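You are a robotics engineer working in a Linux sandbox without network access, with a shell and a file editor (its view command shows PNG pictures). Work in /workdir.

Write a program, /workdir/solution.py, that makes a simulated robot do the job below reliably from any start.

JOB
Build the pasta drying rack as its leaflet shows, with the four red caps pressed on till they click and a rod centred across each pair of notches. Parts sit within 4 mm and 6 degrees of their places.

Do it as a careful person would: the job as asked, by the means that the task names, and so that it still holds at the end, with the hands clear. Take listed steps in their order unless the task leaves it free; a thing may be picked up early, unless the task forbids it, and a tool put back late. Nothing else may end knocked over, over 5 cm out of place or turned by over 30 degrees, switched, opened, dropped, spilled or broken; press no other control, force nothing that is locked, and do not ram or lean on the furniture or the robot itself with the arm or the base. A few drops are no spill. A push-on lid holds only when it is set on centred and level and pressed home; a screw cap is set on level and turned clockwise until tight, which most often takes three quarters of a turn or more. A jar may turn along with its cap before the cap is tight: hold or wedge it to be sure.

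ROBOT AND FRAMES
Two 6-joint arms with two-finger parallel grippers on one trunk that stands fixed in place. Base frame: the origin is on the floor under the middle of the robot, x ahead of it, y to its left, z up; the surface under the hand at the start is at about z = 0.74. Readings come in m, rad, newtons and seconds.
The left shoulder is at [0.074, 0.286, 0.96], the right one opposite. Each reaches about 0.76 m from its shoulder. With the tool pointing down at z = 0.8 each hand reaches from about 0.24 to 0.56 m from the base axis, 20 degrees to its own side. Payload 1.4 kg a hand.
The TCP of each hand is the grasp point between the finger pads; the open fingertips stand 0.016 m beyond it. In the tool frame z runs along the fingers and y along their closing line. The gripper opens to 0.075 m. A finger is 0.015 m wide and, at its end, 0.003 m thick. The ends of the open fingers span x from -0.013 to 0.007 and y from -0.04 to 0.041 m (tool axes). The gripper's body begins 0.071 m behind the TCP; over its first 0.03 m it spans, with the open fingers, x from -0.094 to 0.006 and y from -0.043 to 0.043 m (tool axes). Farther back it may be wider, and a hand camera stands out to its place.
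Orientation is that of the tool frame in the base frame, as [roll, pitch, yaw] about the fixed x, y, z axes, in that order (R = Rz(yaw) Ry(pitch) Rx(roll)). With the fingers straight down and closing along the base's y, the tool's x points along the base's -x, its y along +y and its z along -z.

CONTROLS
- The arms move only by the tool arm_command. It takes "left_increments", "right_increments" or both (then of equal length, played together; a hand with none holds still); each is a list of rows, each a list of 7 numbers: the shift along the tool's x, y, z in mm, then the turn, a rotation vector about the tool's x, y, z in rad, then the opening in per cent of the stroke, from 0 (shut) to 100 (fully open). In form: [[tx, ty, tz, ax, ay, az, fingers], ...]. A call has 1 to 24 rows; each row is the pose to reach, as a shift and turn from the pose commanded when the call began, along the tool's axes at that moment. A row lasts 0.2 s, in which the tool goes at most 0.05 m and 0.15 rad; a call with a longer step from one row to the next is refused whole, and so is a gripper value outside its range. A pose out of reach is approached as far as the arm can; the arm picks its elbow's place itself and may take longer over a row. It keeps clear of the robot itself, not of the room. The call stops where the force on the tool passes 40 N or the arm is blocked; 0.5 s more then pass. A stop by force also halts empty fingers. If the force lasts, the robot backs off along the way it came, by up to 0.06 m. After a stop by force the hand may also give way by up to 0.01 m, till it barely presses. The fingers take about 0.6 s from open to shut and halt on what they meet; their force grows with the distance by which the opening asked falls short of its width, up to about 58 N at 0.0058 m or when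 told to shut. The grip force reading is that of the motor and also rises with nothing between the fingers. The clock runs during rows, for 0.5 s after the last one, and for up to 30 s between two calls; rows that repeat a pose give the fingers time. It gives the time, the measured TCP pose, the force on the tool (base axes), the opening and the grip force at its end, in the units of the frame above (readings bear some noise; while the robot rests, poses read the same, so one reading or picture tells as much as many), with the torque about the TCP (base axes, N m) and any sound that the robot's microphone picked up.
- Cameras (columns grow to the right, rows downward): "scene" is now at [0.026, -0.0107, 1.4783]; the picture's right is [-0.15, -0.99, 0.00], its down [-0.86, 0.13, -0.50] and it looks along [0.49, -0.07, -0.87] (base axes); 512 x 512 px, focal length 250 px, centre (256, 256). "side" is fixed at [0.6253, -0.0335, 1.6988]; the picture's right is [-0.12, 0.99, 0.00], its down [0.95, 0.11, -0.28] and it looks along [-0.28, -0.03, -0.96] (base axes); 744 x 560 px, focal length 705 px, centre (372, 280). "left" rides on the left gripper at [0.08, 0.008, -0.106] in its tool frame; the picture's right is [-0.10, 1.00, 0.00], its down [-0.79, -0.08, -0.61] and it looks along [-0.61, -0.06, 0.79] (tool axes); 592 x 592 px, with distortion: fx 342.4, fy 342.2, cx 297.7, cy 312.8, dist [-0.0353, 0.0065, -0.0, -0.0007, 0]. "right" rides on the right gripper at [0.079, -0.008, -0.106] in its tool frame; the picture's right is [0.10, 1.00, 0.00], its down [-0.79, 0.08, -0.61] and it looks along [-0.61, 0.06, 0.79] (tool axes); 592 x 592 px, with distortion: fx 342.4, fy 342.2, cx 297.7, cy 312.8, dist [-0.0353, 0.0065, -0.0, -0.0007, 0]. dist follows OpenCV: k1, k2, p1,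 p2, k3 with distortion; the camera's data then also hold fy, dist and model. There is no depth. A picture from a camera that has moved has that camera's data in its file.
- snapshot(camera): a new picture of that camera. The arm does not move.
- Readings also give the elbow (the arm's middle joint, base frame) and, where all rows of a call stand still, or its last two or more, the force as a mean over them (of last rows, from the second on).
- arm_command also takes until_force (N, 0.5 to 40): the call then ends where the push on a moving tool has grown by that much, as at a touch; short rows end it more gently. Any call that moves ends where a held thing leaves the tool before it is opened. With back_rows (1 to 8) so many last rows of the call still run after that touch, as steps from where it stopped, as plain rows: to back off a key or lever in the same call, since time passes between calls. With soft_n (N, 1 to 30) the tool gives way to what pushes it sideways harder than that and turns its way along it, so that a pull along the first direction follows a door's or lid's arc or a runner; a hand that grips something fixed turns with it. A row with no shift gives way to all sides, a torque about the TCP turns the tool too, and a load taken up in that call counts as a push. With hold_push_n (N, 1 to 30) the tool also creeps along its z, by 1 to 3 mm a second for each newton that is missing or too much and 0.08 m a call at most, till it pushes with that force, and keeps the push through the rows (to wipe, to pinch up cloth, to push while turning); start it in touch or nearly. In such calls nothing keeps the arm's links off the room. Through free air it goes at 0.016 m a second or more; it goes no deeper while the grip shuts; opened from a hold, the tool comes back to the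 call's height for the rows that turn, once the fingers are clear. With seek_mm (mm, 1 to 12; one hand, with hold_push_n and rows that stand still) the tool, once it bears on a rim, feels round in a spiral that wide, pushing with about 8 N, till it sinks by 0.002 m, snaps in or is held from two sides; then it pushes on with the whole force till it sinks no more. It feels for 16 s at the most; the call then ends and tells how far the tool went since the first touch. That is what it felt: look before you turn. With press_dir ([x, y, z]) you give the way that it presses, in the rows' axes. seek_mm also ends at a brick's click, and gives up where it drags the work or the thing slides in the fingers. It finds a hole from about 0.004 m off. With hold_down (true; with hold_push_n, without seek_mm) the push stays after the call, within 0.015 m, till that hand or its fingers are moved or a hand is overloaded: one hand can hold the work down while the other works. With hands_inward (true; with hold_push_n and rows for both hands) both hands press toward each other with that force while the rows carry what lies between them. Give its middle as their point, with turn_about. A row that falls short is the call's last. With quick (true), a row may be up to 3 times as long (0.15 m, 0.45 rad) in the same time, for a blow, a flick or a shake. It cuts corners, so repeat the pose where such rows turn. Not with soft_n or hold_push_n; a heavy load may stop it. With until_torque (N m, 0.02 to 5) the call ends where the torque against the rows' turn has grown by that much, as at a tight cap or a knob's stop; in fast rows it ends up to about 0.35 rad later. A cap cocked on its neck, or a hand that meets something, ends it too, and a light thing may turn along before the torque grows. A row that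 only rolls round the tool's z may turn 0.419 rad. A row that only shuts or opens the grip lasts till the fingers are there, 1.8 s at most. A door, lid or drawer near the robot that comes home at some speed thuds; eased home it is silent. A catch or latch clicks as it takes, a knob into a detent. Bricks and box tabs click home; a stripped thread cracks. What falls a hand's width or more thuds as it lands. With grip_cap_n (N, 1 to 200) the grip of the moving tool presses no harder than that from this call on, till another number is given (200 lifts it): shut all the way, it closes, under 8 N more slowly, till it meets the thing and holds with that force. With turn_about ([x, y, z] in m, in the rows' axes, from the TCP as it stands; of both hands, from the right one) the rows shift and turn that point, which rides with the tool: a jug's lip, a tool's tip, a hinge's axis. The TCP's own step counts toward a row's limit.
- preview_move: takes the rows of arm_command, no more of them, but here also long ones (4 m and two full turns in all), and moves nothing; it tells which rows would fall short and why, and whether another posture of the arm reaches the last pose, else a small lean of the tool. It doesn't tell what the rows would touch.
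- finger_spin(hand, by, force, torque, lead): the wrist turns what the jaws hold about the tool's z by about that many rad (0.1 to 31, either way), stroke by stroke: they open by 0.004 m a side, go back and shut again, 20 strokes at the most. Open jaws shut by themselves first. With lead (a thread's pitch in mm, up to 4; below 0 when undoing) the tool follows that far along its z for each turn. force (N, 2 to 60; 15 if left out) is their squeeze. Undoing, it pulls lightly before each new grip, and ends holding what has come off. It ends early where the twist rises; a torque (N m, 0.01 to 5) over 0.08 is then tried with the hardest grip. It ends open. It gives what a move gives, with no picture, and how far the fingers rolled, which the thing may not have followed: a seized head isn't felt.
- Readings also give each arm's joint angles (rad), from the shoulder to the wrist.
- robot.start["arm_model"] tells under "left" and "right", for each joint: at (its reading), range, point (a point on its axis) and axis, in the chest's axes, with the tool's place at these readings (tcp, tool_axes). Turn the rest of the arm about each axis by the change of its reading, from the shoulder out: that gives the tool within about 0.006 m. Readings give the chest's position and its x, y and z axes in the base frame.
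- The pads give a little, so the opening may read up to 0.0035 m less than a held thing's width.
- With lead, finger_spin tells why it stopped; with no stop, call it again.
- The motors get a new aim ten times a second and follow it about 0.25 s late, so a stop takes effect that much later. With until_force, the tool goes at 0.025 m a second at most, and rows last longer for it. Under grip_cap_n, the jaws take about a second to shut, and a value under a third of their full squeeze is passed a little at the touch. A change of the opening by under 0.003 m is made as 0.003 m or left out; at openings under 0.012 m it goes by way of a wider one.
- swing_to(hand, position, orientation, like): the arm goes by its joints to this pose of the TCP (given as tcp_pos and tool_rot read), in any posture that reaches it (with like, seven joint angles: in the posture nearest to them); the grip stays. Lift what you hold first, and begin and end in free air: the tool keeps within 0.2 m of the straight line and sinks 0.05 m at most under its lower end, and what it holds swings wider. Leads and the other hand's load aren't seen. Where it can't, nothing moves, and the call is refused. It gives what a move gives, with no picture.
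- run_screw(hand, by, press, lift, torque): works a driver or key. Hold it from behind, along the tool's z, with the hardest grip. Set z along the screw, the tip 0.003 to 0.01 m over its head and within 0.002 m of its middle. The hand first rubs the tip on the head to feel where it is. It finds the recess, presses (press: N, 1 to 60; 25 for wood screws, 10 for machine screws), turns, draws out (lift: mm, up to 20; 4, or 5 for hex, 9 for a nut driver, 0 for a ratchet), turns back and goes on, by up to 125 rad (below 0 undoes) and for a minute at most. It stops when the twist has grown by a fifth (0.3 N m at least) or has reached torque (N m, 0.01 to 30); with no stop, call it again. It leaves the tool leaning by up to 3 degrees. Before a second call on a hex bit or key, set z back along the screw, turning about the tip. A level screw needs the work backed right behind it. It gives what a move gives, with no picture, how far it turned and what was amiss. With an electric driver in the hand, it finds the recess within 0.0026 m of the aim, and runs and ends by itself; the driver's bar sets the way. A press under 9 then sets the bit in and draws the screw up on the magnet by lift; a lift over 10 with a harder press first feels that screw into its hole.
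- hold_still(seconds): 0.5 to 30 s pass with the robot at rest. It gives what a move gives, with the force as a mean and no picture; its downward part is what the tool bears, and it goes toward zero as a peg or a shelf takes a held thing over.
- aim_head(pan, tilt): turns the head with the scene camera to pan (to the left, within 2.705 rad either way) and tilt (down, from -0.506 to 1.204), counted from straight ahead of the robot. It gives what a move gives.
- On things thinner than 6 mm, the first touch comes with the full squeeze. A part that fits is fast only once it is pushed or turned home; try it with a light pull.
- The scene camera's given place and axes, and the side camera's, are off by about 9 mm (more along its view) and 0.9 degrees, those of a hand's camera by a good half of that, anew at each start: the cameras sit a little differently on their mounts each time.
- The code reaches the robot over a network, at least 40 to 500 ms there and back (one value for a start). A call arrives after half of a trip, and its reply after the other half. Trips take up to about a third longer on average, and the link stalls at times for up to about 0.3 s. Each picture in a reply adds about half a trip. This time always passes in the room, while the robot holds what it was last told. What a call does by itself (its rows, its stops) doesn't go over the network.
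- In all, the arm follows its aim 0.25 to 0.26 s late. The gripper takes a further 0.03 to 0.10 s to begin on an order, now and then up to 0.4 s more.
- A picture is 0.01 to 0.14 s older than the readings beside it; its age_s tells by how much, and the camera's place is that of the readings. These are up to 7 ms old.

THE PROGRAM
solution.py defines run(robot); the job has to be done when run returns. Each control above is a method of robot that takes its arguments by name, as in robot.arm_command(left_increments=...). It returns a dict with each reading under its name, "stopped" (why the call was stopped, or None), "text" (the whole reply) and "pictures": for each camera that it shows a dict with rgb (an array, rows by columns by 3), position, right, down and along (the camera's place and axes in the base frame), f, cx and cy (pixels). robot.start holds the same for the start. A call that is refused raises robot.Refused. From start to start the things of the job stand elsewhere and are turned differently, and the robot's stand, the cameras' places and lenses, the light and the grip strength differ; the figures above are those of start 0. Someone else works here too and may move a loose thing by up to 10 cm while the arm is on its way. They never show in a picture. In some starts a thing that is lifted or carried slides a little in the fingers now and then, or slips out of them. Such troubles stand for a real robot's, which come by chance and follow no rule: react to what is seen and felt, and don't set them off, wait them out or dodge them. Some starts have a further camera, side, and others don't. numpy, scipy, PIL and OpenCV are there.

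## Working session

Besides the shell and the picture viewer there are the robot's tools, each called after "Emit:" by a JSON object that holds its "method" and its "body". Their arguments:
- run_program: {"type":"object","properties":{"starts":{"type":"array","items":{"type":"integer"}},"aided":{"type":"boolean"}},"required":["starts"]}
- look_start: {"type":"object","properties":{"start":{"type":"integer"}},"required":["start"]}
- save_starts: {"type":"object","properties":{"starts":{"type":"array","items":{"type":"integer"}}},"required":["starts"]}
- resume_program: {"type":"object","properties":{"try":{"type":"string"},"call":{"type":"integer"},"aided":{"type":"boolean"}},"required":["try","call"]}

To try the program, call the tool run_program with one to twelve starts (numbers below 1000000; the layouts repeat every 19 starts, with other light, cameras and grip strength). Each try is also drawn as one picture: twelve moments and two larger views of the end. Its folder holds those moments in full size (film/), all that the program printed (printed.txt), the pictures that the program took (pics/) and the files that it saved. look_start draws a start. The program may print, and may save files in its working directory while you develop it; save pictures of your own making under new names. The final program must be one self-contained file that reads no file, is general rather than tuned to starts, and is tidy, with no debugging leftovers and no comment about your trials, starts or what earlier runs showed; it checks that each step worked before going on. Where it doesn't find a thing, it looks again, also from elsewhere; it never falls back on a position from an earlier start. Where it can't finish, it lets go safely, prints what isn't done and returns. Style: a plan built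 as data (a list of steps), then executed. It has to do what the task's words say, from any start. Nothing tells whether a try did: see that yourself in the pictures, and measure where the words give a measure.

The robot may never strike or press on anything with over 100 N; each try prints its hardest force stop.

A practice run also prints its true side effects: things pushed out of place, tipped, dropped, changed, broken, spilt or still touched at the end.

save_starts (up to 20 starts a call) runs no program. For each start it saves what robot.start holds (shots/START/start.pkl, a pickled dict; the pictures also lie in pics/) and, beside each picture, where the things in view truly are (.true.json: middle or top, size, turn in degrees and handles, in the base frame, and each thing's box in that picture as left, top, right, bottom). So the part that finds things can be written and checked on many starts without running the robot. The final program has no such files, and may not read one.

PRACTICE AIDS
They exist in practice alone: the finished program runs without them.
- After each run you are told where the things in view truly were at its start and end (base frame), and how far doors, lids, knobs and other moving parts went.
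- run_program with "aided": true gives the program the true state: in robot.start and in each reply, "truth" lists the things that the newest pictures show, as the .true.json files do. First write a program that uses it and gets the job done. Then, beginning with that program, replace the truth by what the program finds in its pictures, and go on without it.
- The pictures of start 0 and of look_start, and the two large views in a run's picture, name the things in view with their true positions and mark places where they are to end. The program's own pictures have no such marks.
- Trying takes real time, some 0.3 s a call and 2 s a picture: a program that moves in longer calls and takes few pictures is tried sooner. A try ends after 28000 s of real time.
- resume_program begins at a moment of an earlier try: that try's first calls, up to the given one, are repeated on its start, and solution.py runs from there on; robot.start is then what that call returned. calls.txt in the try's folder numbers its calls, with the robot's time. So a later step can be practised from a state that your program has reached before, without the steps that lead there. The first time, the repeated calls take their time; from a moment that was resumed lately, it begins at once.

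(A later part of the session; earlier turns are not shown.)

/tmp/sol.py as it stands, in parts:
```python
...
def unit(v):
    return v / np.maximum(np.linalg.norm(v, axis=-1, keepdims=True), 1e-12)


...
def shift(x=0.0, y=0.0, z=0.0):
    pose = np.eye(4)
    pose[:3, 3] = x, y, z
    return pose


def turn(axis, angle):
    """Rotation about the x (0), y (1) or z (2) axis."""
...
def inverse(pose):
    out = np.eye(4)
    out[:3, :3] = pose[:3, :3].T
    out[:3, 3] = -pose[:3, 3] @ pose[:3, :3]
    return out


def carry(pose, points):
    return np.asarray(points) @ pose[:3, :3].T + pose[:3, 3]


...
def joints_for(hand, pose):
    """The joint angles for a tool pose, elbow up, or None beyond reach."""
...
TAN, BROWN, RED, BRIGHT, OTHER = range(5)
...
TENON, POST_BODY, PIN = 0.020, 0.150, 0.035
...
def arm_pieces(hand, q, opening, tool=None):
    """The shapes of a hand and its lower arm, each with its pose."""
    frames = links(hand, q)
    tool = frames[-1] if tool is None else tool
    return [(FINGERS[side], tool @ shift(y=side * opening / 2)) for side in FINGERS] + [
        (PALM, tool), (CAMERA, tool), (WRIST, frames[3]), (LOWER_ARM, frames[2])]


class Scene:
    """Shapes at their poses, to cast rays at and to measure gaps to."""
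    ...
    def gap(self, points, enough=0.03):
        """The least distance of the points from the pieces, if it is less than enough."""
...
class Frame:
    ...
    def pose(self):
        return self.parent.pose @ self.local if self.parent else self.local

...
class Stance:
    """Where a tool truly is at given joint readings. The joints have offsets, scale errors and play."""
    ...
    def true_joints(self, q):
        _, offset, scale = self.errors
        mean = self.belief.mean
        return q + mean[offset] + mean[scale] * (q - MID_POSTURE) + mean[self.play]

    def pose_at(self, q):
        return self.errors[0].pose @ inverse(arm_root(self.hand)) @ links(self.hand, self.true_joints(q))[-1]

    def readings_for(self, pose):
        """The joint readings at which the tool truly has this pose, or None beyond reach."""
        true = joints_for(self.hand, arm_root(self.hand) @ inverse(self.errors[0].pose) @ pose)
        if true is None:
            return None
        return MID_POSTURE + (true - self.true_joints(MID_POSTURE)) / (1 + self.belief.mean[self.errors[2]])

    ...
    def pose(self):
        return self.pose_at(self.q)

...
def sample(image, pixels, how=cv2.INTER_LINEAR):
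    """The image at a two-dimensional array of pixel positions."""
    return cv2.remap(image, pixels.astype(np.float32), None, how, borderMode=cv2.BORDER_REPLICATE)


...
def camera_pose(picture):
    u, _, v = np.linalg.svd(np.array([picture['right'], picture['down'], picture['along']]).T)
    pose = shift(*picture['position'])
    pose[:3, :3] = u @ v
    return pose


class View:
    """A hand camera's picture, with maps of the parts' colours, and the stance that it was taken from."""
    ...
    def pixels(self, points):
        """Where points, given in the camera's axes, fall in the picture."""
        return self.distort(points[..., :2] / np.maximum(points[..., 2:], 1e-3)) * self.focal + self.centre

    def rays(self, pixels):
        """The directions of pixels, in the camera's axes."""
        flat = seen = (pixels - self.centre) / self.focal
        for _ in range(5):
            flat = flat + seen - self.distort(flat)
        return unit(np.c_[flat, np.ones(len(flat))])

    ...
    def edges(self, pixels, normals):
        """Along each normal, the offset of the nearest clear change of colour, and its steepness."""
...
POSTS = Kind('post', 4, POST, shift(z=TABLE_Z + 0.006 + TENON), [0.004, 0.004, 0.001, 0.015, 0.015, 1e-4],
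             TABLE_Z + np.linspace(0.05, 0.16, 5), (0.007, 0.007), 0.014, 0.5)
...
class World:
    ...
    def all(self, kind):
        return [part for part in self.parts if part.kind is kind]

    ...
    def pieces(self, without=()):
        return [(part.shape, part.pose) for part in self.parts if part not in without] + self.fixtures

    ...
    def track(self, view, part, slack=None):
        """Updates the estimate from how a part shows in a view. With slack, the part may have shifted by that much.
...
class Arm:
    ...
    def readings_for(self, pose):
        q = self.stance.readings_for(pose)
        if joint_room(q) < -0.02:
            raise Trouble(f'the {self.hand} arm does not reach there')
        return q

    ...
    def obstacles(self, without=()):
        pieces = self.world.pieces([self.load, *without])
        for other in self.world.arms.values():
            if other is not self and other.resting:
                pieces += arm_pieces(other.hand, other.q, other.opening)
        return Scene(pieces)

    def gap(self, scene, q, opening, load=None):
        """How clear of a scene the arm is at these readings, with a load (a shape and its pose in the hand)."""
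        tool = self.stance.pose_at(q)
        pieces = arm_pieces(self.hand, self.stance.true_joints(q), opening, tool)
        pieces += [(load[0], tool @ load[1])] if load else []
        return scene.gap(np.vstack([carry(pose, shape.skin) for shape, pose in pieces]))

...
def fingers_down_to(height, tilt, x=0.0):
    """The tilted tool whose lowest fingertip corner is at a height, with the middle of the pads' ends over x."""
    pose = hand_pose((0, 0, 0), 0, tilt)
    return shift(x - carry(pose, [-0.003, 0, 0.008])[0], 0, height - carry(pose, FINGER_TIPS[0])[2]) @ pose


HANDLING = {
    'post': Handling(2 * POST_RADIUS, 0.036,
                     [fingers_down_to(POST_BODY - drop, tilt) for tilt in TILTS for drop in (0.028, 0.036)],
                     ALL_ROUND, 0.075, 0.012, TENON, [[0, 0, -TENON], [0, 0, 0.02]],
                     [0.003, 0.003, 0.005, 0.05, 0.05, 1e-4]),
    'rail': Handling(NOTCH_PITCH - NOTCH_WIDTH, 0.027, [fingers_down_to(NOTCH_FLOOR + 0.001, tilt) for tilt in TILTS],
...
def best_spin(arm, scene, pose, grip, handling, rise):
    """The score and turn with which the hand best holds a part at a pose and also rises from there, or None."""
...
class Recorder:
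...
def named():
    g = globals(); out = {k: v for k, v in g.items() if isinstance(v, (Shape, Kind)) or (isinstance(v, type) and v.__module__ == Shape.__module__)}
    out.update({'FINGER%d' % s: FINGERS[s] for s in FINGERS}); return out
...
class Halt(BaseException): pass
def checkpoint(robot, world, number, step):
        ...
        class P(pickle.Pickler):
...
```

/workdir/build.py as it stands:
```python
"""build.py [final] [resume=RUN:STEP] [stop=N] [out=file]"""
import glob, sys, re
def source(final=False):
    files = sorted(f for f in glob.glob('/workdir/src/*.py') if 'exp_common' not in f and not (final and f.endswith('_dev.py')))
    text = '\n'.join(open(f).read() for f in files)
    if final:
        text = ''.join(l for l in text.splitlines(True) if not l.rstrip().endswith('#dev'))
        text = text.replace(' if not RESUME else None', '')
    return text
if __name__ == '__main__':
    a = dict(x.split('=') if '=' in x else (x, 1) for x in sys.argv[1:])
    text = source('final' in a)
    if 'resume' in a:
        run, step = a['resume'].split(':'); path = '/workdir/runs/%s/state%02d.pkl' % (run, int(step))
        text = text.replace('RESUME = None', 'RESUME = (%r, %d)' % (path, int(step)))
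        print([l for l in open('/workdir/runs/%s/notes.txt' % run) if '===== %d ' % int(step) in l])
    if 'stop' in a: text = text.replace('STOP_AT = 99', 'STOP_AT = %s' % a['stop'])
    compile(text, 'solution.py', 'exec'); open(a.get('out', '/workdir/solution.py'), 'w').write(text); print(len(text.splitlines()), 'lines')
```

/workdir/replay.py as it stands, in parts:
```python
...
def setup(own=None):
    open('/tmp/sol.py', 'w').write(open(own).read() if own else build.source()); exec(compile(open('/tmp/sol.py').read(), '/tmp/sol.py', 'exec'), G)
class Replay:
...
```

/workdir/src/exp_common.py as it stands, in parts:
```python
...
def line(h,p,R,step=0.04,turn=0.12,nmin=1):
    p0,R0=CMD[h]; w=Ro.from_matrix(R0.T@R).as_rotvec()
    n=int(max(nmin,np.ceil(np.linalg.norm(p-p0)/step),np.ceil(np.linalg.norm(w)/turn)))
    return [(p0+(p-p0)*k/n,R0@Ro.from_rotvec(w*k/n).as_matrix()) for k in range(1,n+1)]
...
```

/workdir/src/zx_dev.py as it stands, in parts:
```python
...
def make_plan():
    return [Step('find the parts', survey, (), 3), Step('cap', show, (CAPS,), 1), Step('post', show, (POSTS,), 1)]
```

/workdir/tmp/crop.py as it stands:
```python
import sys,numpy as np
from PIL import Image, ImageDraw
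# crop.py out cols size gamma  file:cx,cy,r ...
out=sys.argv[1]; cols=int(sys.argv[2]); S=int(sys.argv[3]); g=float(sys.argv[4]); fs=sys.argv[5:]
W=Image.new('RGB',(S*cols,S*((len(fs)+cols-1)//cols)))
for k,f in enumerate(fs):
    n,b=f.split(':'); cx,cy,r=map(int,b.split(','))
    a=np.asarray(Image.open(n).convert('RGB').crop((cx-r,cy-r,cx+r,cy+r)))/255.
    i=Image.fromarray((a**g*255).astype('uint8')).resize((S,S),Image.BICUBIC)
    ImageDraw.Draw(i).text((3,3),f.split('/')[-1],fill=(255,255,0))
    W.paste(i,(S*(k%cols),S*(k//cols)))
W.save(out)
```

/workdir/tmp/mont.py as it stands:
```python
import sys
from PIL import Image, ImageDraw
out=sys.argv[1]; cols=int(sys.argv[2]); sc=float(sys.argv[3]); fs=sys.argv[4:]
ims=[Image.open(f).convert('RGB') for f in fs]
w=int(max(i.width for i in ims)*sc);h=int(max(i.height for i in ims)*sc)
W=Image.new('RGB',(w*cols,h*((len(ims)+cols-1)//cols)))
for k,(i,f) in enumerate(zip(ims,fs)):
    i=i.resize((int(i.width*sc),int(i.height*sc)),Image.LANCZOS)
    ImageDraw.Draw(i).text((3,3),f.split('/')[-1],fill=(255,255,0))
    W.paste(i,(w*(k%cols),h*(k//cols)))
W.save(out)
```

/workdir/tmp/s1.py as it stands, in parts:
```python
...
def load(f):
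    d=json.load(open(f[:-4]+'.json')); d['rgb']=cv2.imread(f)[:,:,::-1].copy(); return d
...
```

```bash
cd /workdir; R=$(ls -d runs/* | tail -1); echo $R; cut -c1-220 $R/notes.txt; ls $R/pics/*.png | sed 's/.*\///' | tr '\n' ' '; head -3 $R/calls.txt
```

```text
runs/011_start0
[36] ===== 1 cap clock 53.5 cpu 0.338
[42]   miss [[-5.5, -1.6, 1.8]]
[44]   miss [[-4.9, -1.6, -2.0]]
[46]   miss [[-2.0, -0.9, -0.3]]
[47]   at grasp [-1.3, 0.5, -0.3]
[48]   shut 20.4 [-2.9, 0.3, -1.9]
[50]   load True [-3.4, 1.2, -1.1, -48.3, 10.0, 0.5] opening 20.4
[55] shown 0.2734
[62] shown 0.02082
[69] ===== 2 post clock 137.8 cpu 1.671
[69] TROUBLE post the right arm finds no clear way
[69] ===== 3 end clock 137.8 cpu 2.326
045_left.png 050_right.png 053_right.png 055_right.png 057_right.png 063_right.png 066_right.png 070_left.png 076_right.png 080_left.png 1 0.9 s swing_to
2 1.9 s swing_to
3 6.1 s arm_command
```

```bash
cd /workdir; P=runs/011_start0/pics; python3 tmp/crop.py tmp/m.png 3 592 0.7 $P/057_right.png:296,296,296 $P/063_right.png:296,296,296 $P/070_left.png:296,296,296 $P/080_left.png:296,296,296 $P/070_left.png:297,170,60 $P/080_left.png:297,170,60
```

```text
(no output)
```

View /workdir/tmp/m.png

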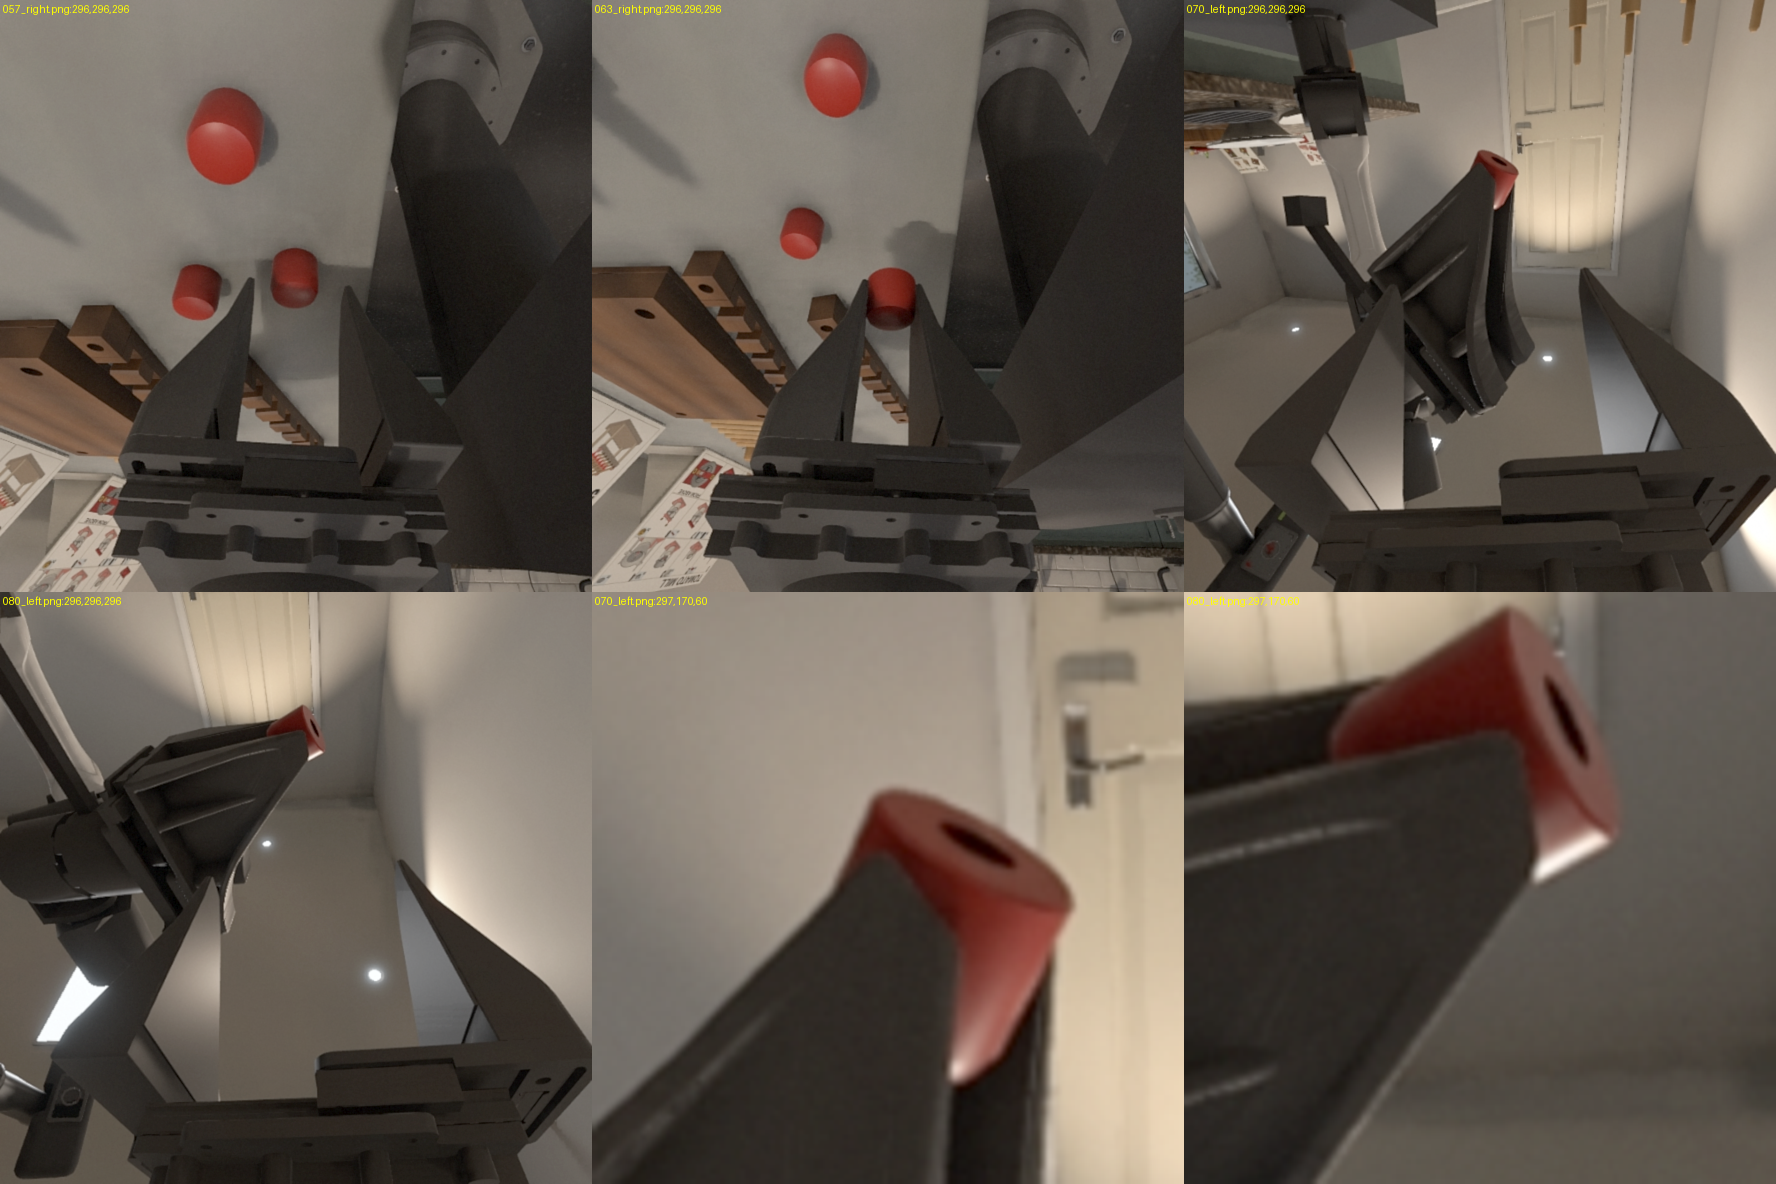

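```bash
cd /workdir; cat > tmp/ld.py <<'EOF'
import sys; sys.path.insert(0,'/workdir'); import replay; replay.setup(); globals().update({k:v for k,v in replay.G.items() if k!='__name__'})
def load_state(run,step):
    r=Recorder(replay.Replay(run)); replay.G['RESUME']=('/workdir/runs/%s/state%02d.pkl'%(run,step),step); return checkpoint(r,None,step,None)
def gaps(arm,q,opening,load=None,without=()):
    out=[]; tool=arm.stance.pose_at(q); names={id(v):k for k,v in named().items()}
    for sh,po in arm_pieces(arm.hand,arm.stance.true_joints(q),opening,tool)+([(load[0],tool@load[1])] if load else []):
        for s2,p2 in arm.obstacles(without).pieces:
            g=Scene([(s2,p2)]).gap(carry(po,sh.skin))
            if g<0.025: out.append((round(g*1000),names.get(id(sh)),names.get(id(s2)),p2[:3,3].round(2).tolist()))
    return sorted(out,key=lambda o:o[0])
EOF
cat > tmp/t.py <<'EOF'
from ld import *
W=load_state('011_start0',2); arm=W.arms['right']; print(arm.q, gaps(arm,arm.q,0.04))
part=sorted(W.all(POSTS),key=lambda p:p.pose[0,3])[0]; grip=fingers_down_to(POST_BODY-0.03,0.5); spin=best_spin(arm,Scene(W.pieces()),part.pose,grip,HANDLING['post'],0.05)[1]
q=arm.readings_for(shift(z=0.075)@part.pose@turn(2,spin)@grip); print(q,gaps(arm,q,0.04))
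EOF
python3 tmp/t.py
```

```text
[69] ===== 2 end clock 53.5 cpu 0.5354
[ 0.3032 -0.2782  2.6185  0.6507  1.2782 -1.1061] [(9, 'FINGER1', 'CAP', [0.23, -0.23, 0.82]), (10, 'FINGER-1', 'CAP', [0.23, -0.23, 0.82])]
[-0.0769 -0.1517  2.0105  0.7834  1.6139  0.0746] [(21, 'FINGER-1', 'POST', [0.37, -0.33, 0.77]), (21, 'FINGER1', 'POST', [0.37, -0.33, 0.77])]
```

```bash
cd /workdir; sed -i "s/Step('cap', show, (CAPS,), 1), //" src/zx_dev.py; python3 build.py resume=010_start0:1
```

```text
['[36] ===== 1 fit the far left post clock 53.5 cpu 16.55\n']
1559 lines
```

Emit:
{"method": "resume_program", "body": {"try": "010_start0", "call": 36}}

```text
start 0: the program ran to its end; ended at 167 s after 47 calls; force stops 0; side effects: none; picture: runs/012_start0/film.png
truly, at the start (base frame, m): rack base middle [0.454, -0.064, 0.754], turned -90.0 degrees; rack post middle [0.373, -0.328, 0.848], turned -80.0 degrees; rack post middle [0.424, -0.318, 0.848], turned -80.0 degrees; rack post middle [0.475, -0.309, 0.848], turned -80.0 degrees; rack post middle [0.526, -0.299, 0.848], turned -80.0 degrees; notched rail middle [0.352, -0.084, 0.751], turned -91.0 degrees; notched rail middle [0.258, -0.04, 0.751], turned -77.0 degrees; drying rod middle [0.418, 0.234, 0.758], turned -95.0 degrees; drying rod middle [0.416, 0.207, 0.758], turned -95.0 degrees; drying rod middle [0.413, 0.18, 0.758], turned -95.0 degrees; drying rod middle [0.411, 0.153, 0.758], turned -95.0 degrees; drying rod middle [0.409, 0.126, 0.758], turned -95.0 degrees; drying rod middle [0.406, 0.099, 0.758], turned -95.0 degrees; post cap middle [0.233, -0.236, 0.75], turned 161.0 degrees; post cap middle [0.282, -0.227, 0.75], turned 61.0 degrees; post cap middle [0.249,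 -0.303, 0.75], turned 89.0 degrees
truly, at the end (base frame, m): rack base middle [0.454, -0.064, 0.754], turned -90.0 degrees; rack post middle [0.366, -0.331, 0.849], turned -93.0 degrees; rack post middle [0.421, -0.318, 0.848], turned -80.0 degrees; rack post middle [0.472, -0.309, 0.848], turned -80.0 degrees; rack post middle [0.523, -0.299, 0.848], turned -80.0 degrees; notched rail middle [0.352, -0.084, 0.751], turned -91.0 degrees; notched rail middle [0.258, -0.04, 0.751], turned -77.0 degrees; drying rod middle [0.418, 0.234, 0.758], turned -95.0 degrees; drying rod middle [0.416, 0.207, 0.758], turned -95.0 degrees; drying rod middle [0.413, 0.18, 0.758], turned -95.0 degrees; drying rod middle [0.411, 0.153, 0.758], turned -95.0 degrees; drying rod middle [0.409, 0.126, 0.758], turned -95.0 degrees; drying rod middle [0.406, 0.099, 0.758], turned -95.0 degrees; post cap middle [0.233, -0.236, 0.75], turned 161.0 degrees; post cap middle [0.282, -0.227, 0.75], turned 61.0 degrees; post cap middle [0.249, -0.303, 0.75], turned 89.0 degrees
```

```bash
cd /workdir; R=$(ls -d runs/* | tail -1); echo $R; cut -c1-220 $R/notes.txt; python3 tmp/mont.py tmp/m.png 3 1 $(ls $R/pics/*.png | tail -6)
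```

```text
runs/012_start0
[36] ===== 1 post clock 53.5 cpu 0.3317
[42]   miss [[-2.3, 1.1, 1.0]]
[44]   miss [[-3.0, 0.9, -3.1]]
[46]   miss [[-3.7, -0.0, -0.3]]
[48]   miss [[-2.2, 0.0, -0.9]]
[49]   at grasp [0.2, -0.0, -0.6]
[50]   shut 16.5 [0.1, -0.2, -0.8]
[52]   load True [0.6, -0.0, -1.8, 4.0, 41.1, -0.1] opening 16.5
[59] shown 0.0266
[64] shown 0.0266
[71] shown 0.0266
[76] shown 0.0266
[83] ===== 2 end clock 166.6 cpu 2.566
```

View /workdir/tmp/m.png

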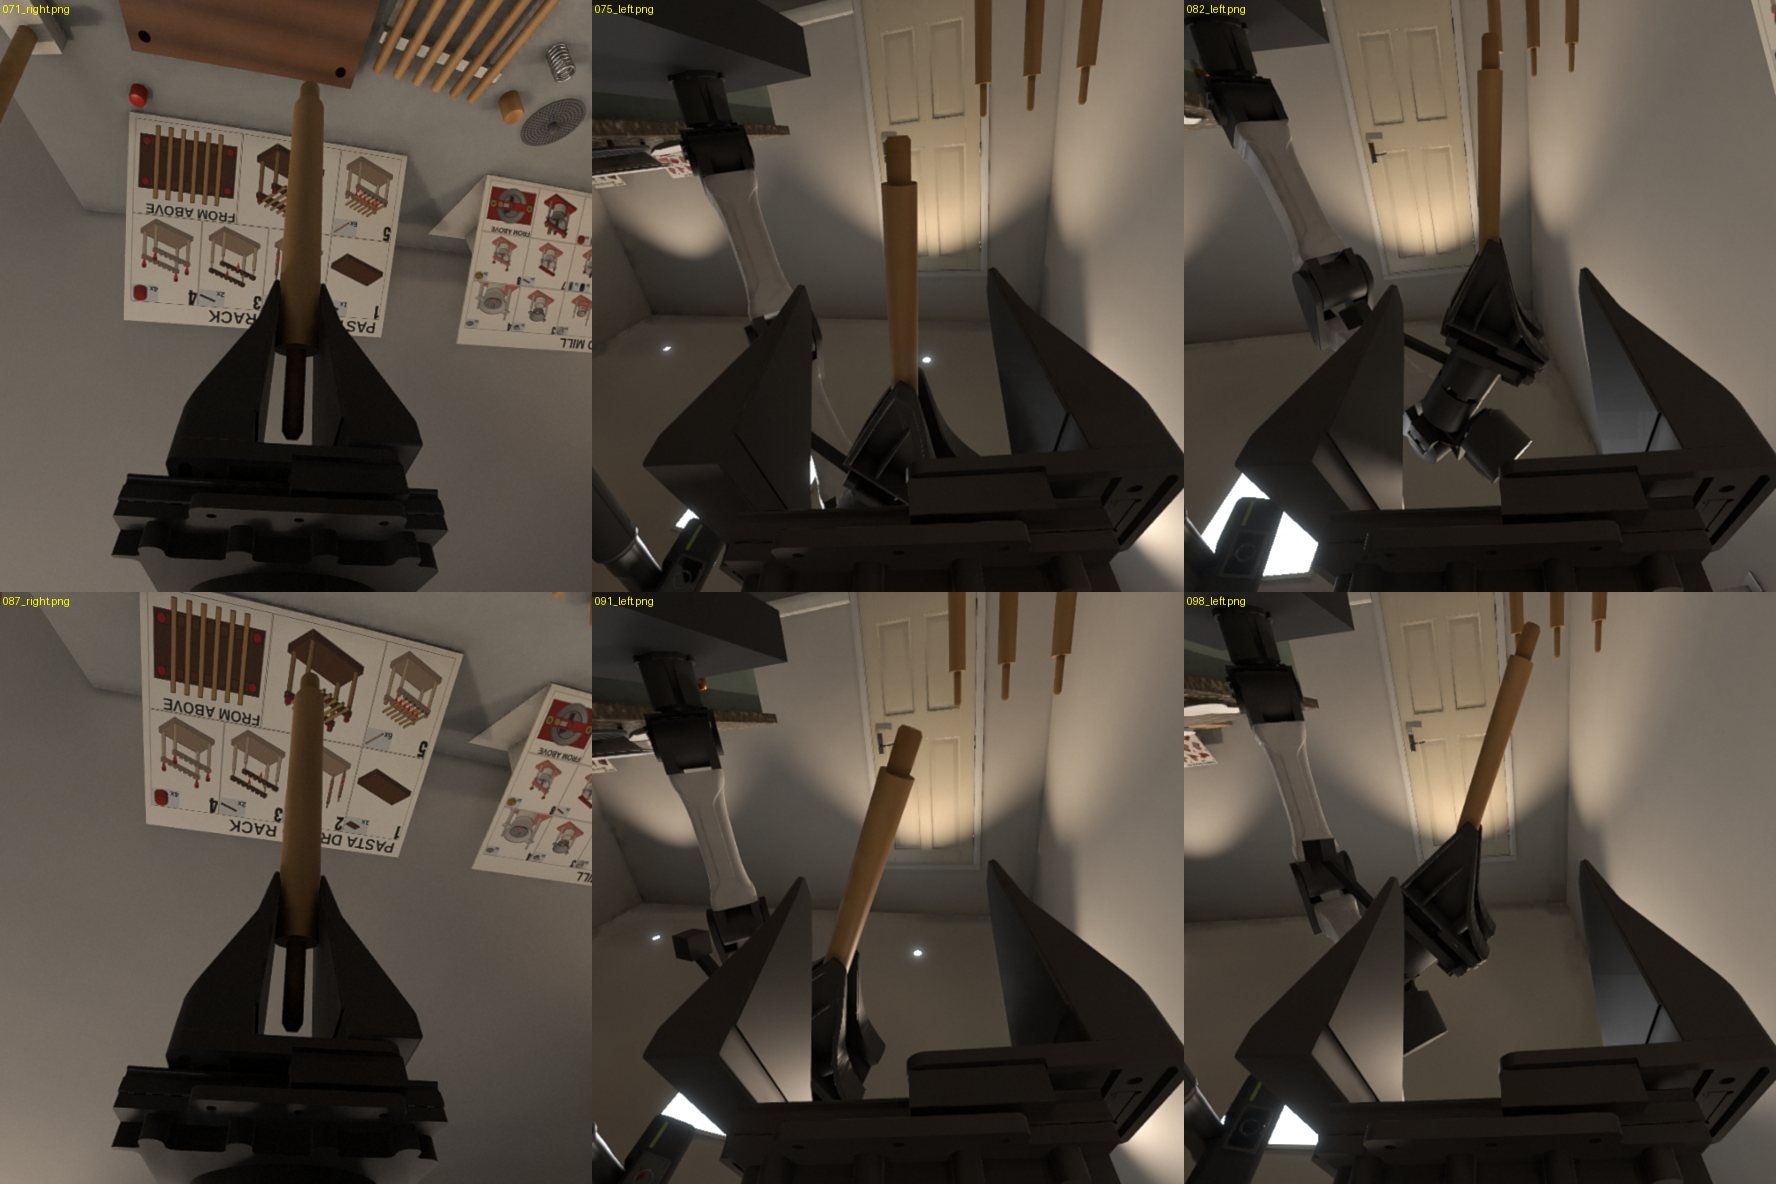

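```bash
cd /workdir; cat > tmp/t.py <<'EOF'
from ld import *
import json
from scipy.optimize import least_squares
def view(f):
    d=json.load(open(f[:-4]+'.json')); d['rgb']=cv2.imread(f)[:,:,::-1].copy(); return View(d,(0,0),None,None,0)
out=[]
for f,a,b in (('075_left',(307,195),(311,350)),('091_left',(301,195),(252,345)),('071_right',(308,125),(302,270))):
    v=view('runs/012_start0/pics/%s.png'%f); a,b=np.array(a,float),np.array(b,float); d=unit(b-a); n=d[::-1]*[1,-1]; P=a+np.linspace(0,1,60)[:,None]*(b-a)
    N=[]
    tan=v.maps[TAN]+v.maps[BROWN]
    for s in (-1,1):
        st=np.arange(3,30,0.25); prof=sample(v.rgb,P[:,None]+s*n*st[:,None],cv2.INTER_CUBIC); g=np.linalg.norm(prof[:,3:]-prof[:,:-3],axis=2); e=st[g.argmax(1)+1]+0.125
        for _ in range(3):
            k=np.polyfit(np.arange(60),e,1) if _==0 else np.polyfit(np.arange(60)[ok],e[ok],1); r=e-np.polyval(k,np.arange(60)); ok=np.abs(r-np.median(r))<max(0.5,1.0*np.median(np.abs(r-np.median(r)))*2)
        px=P+s*n*np.polyval(k,np.arange(60))[:,None]; px=px+s*n*v.edges(px,np.tile(s*n,(60,1)))[0][:,None]
        R=v.rays(px[ok]); nn=np.linalg.svd(R)[2][2]; nn*=np.sign(nn@v.rays(P[30:31])[0]); N.append(nn)
    ax=unit(np.cross(*N)); ax*=np.sign(ax@(v.rays(b[None])-v.rays(a[None]))[0]); mid=unit(N[0]+N[1]); c=mid*0.009/(mid@N[0]); side=np.cross(ax,mid)
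    ra=v.rays(a[None])[0]; z0=(ra@ax)*np.linalg.norm(c)/(ra@mid); print(f,'dist',np.linalg.norm(c),'z0',z0)
    zz=z0+np.arange(-0.045,0.015,0.0001) if 'left' in f else z0+np.arange(-0.08,0.17,0.0004167); yy=np.arange(-0.015,0.015,0.0001)
    im=sample(v.rgb,v.pixels(c+zz[:,None,None]*ax+yy[None,:,None]*side),cv2.INTER_CUBIC); im=(np.clip(im/255,0,1)**0.6*255).astype('uint8')[...,::-1].copy()
    im=cv2.resize(im,None,fx=1.8,fy=1.8)
    for k in range(0,600,20): cv2.line(im,(0,int(k*1.8)),(25 if k%100 else 60,int(k*1.8)),(0,255,0))
    for k in range(0,300,10): cv2.line(im,(int(k*1.8),0),(int(k*1.8),15 if k%50 else 40),(0,255,0))
    out.append(im[:1080])
    if 'left' in f:
        for z in np.arange(-0.036,0.004,0.002):
            p=v.pixels(c+(z0+z)*ax+yy[:,None]*side); pr=sample(v.rgb,p[None],cv2.INTER_CUBIC)[0]; g=np.linalg.norm(pr[4:]-pr[:-4],axis=1); print('%.0f:%.2f'%(z*1000,(yy[2:-2][148+g[148:].argmax()]-yy[2:-2][g[:148].argmax()])*500),end=' ')
        print()
cv2.imwrite('tmp/m.png',np.hstack(out))
EOF
python3 tmp/t.py
```

```text
075_left dist 0.1736819498968857 z0 0.051743872382168654
-36:9.95 -34:6.50 -32:5.95 -30:6.60 -28:0.35 -26:5.40 -24:6.50 -22:6.45 -20:6.35 -18:6.30 -16:6.00 -14:5.90 -12:5.90 -10:5.85 -8:5.90 -6:8.85 -4:9.00 -2:9.00 0:8.95 2:8.95 
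091_left dist 0.17755618161815187 z0 0.03826416920532997
-36:1.55 -34:1.70 -32:9.55 -30:9.45 -28:4.90 -26:5.90 -24:5.95 -22:6.00 -20:5.95 -18:6.00 -16:6.05 -14:6.00 -12:5.95 -10:6.00 -8:7.00 -6:8.95 -4:9.00 -2:8.95 0:9.00 2:9.00 
071_right dist 0.1200855354731098 z0 -0.19438310413558108
```

View /workdir/tmp/m.png

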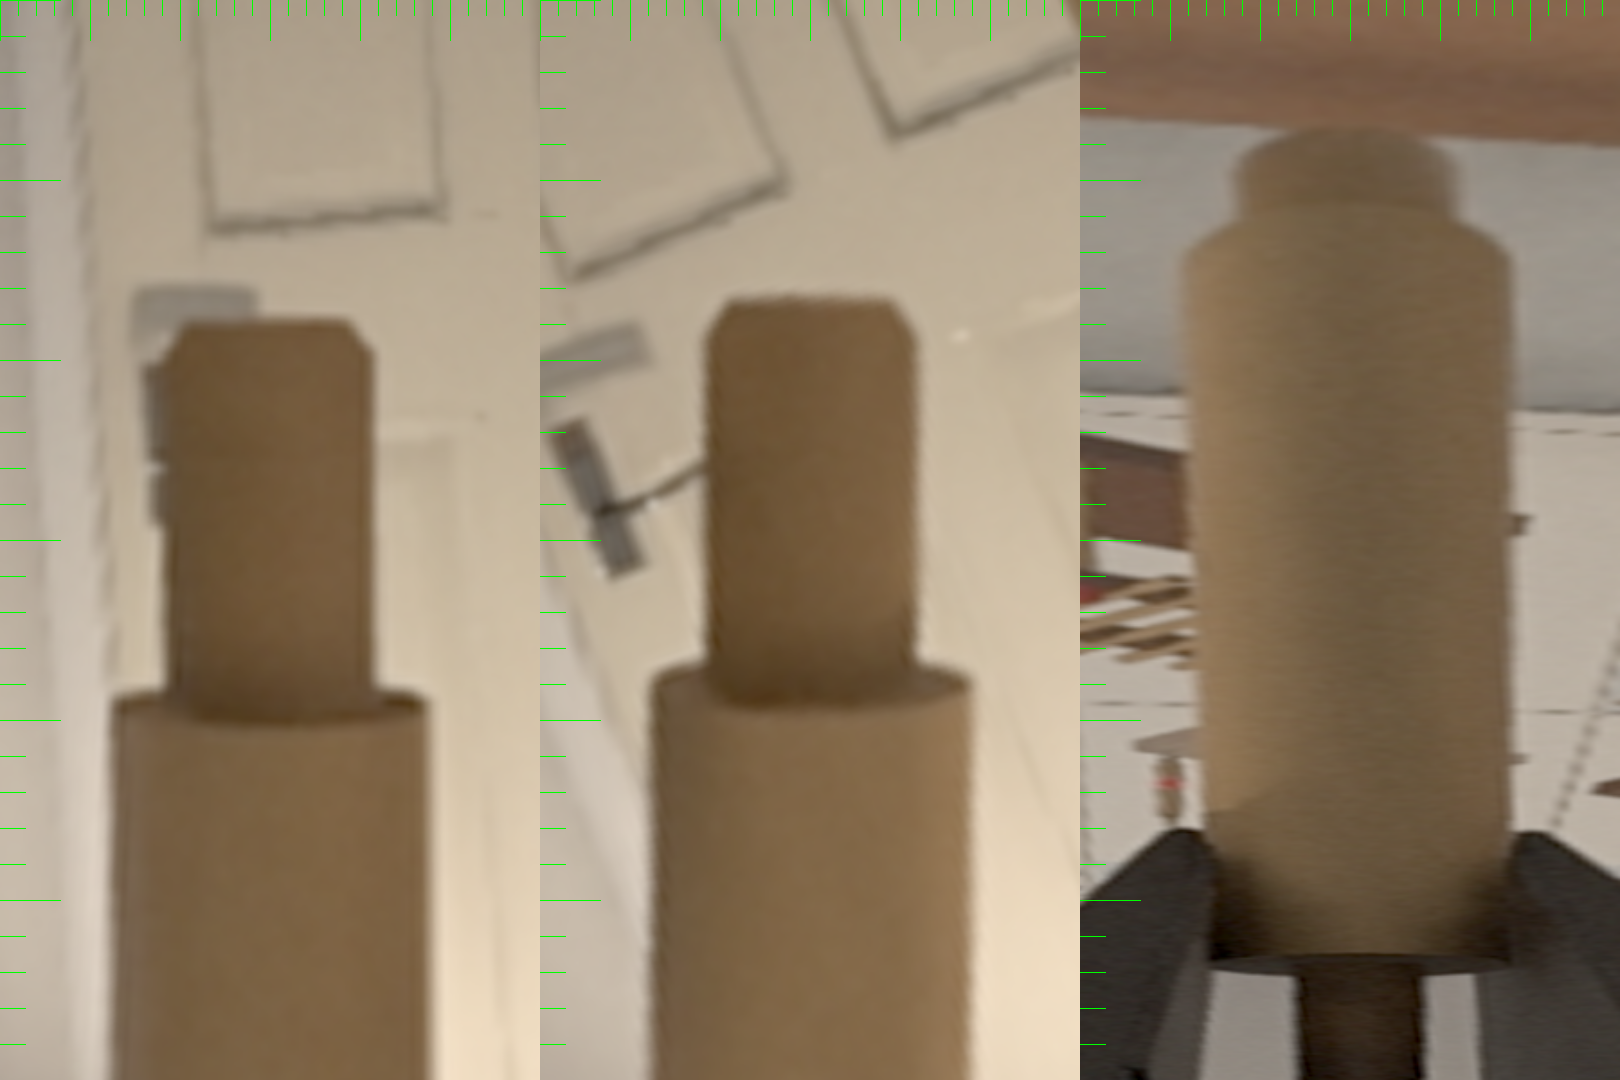

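```bash
cd /workdir; cat > tmp/t2.py <<'EOF'
from ld import *
import json
W=load_state('010_start0',1)
def view(f,h):
    d=json.load(open(f[:-4]+'.json')); d['rgb']=cv2.imread(f)[:,:,::-1].copy(); a=W.arms[h]
    return View(d,a.cast,Stance(W.belief,h,joints_for(h,camera_pose(d)@inverse(a.to_camera)),a.stance.errors),a.mount,0.075)
out=[]; posts=sorted(W.all(POSTS),key=lambda p:p.pose[0,3])
for f,h,k in (('012_start0/pics/075_left','left',1),('012_start0/pics/091_left','left',2),('010_start0/pics/023_right','right',3),('010_start0/pics/052_right','right',0),('010_start0/pics/049_right','right',0)):
    v=view('runs/%s.png'%f,h); p=posts[k]; print(W.track(v,p,np.array([0.003,0.003,0.003,0.01,0.01,1e-4])))
    rel=inverse(v.pose)@p.pose; ax=rel[:3,2]; side=unit(np.cross(ax,rel[:3,3])); zz=np.arange(0.14,0.2,0.0001); yy=np.arange(-0.01,0.01,0.0001)
    im=sample(v.rgb,v.pixels(rel[:3,3]+zz[:,None,None]*ax+yy[None,:,None]*side),cv2.INTER_CUBIC); im=(np.clip(im/255,0,1)**0.6*255).astype('uint8')[...,::-1].copy()
    im=cv2.resize(im,None,fx=1.5,fy=1.5)
    for k in range(0,600,10): cv2.line(im,(0,int(k*1.5)),(15 if k%50 else 40,int(k*1.5)),(0,255,0))
    out.append(im)
cv2.imwrite('tmp/m.png',np.hstack(out))
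EOF
python3 tmp/t2.py
```

```text
[36] ===== 1 end clock 0 cpu 0.5449
True
True
True
True
True
```

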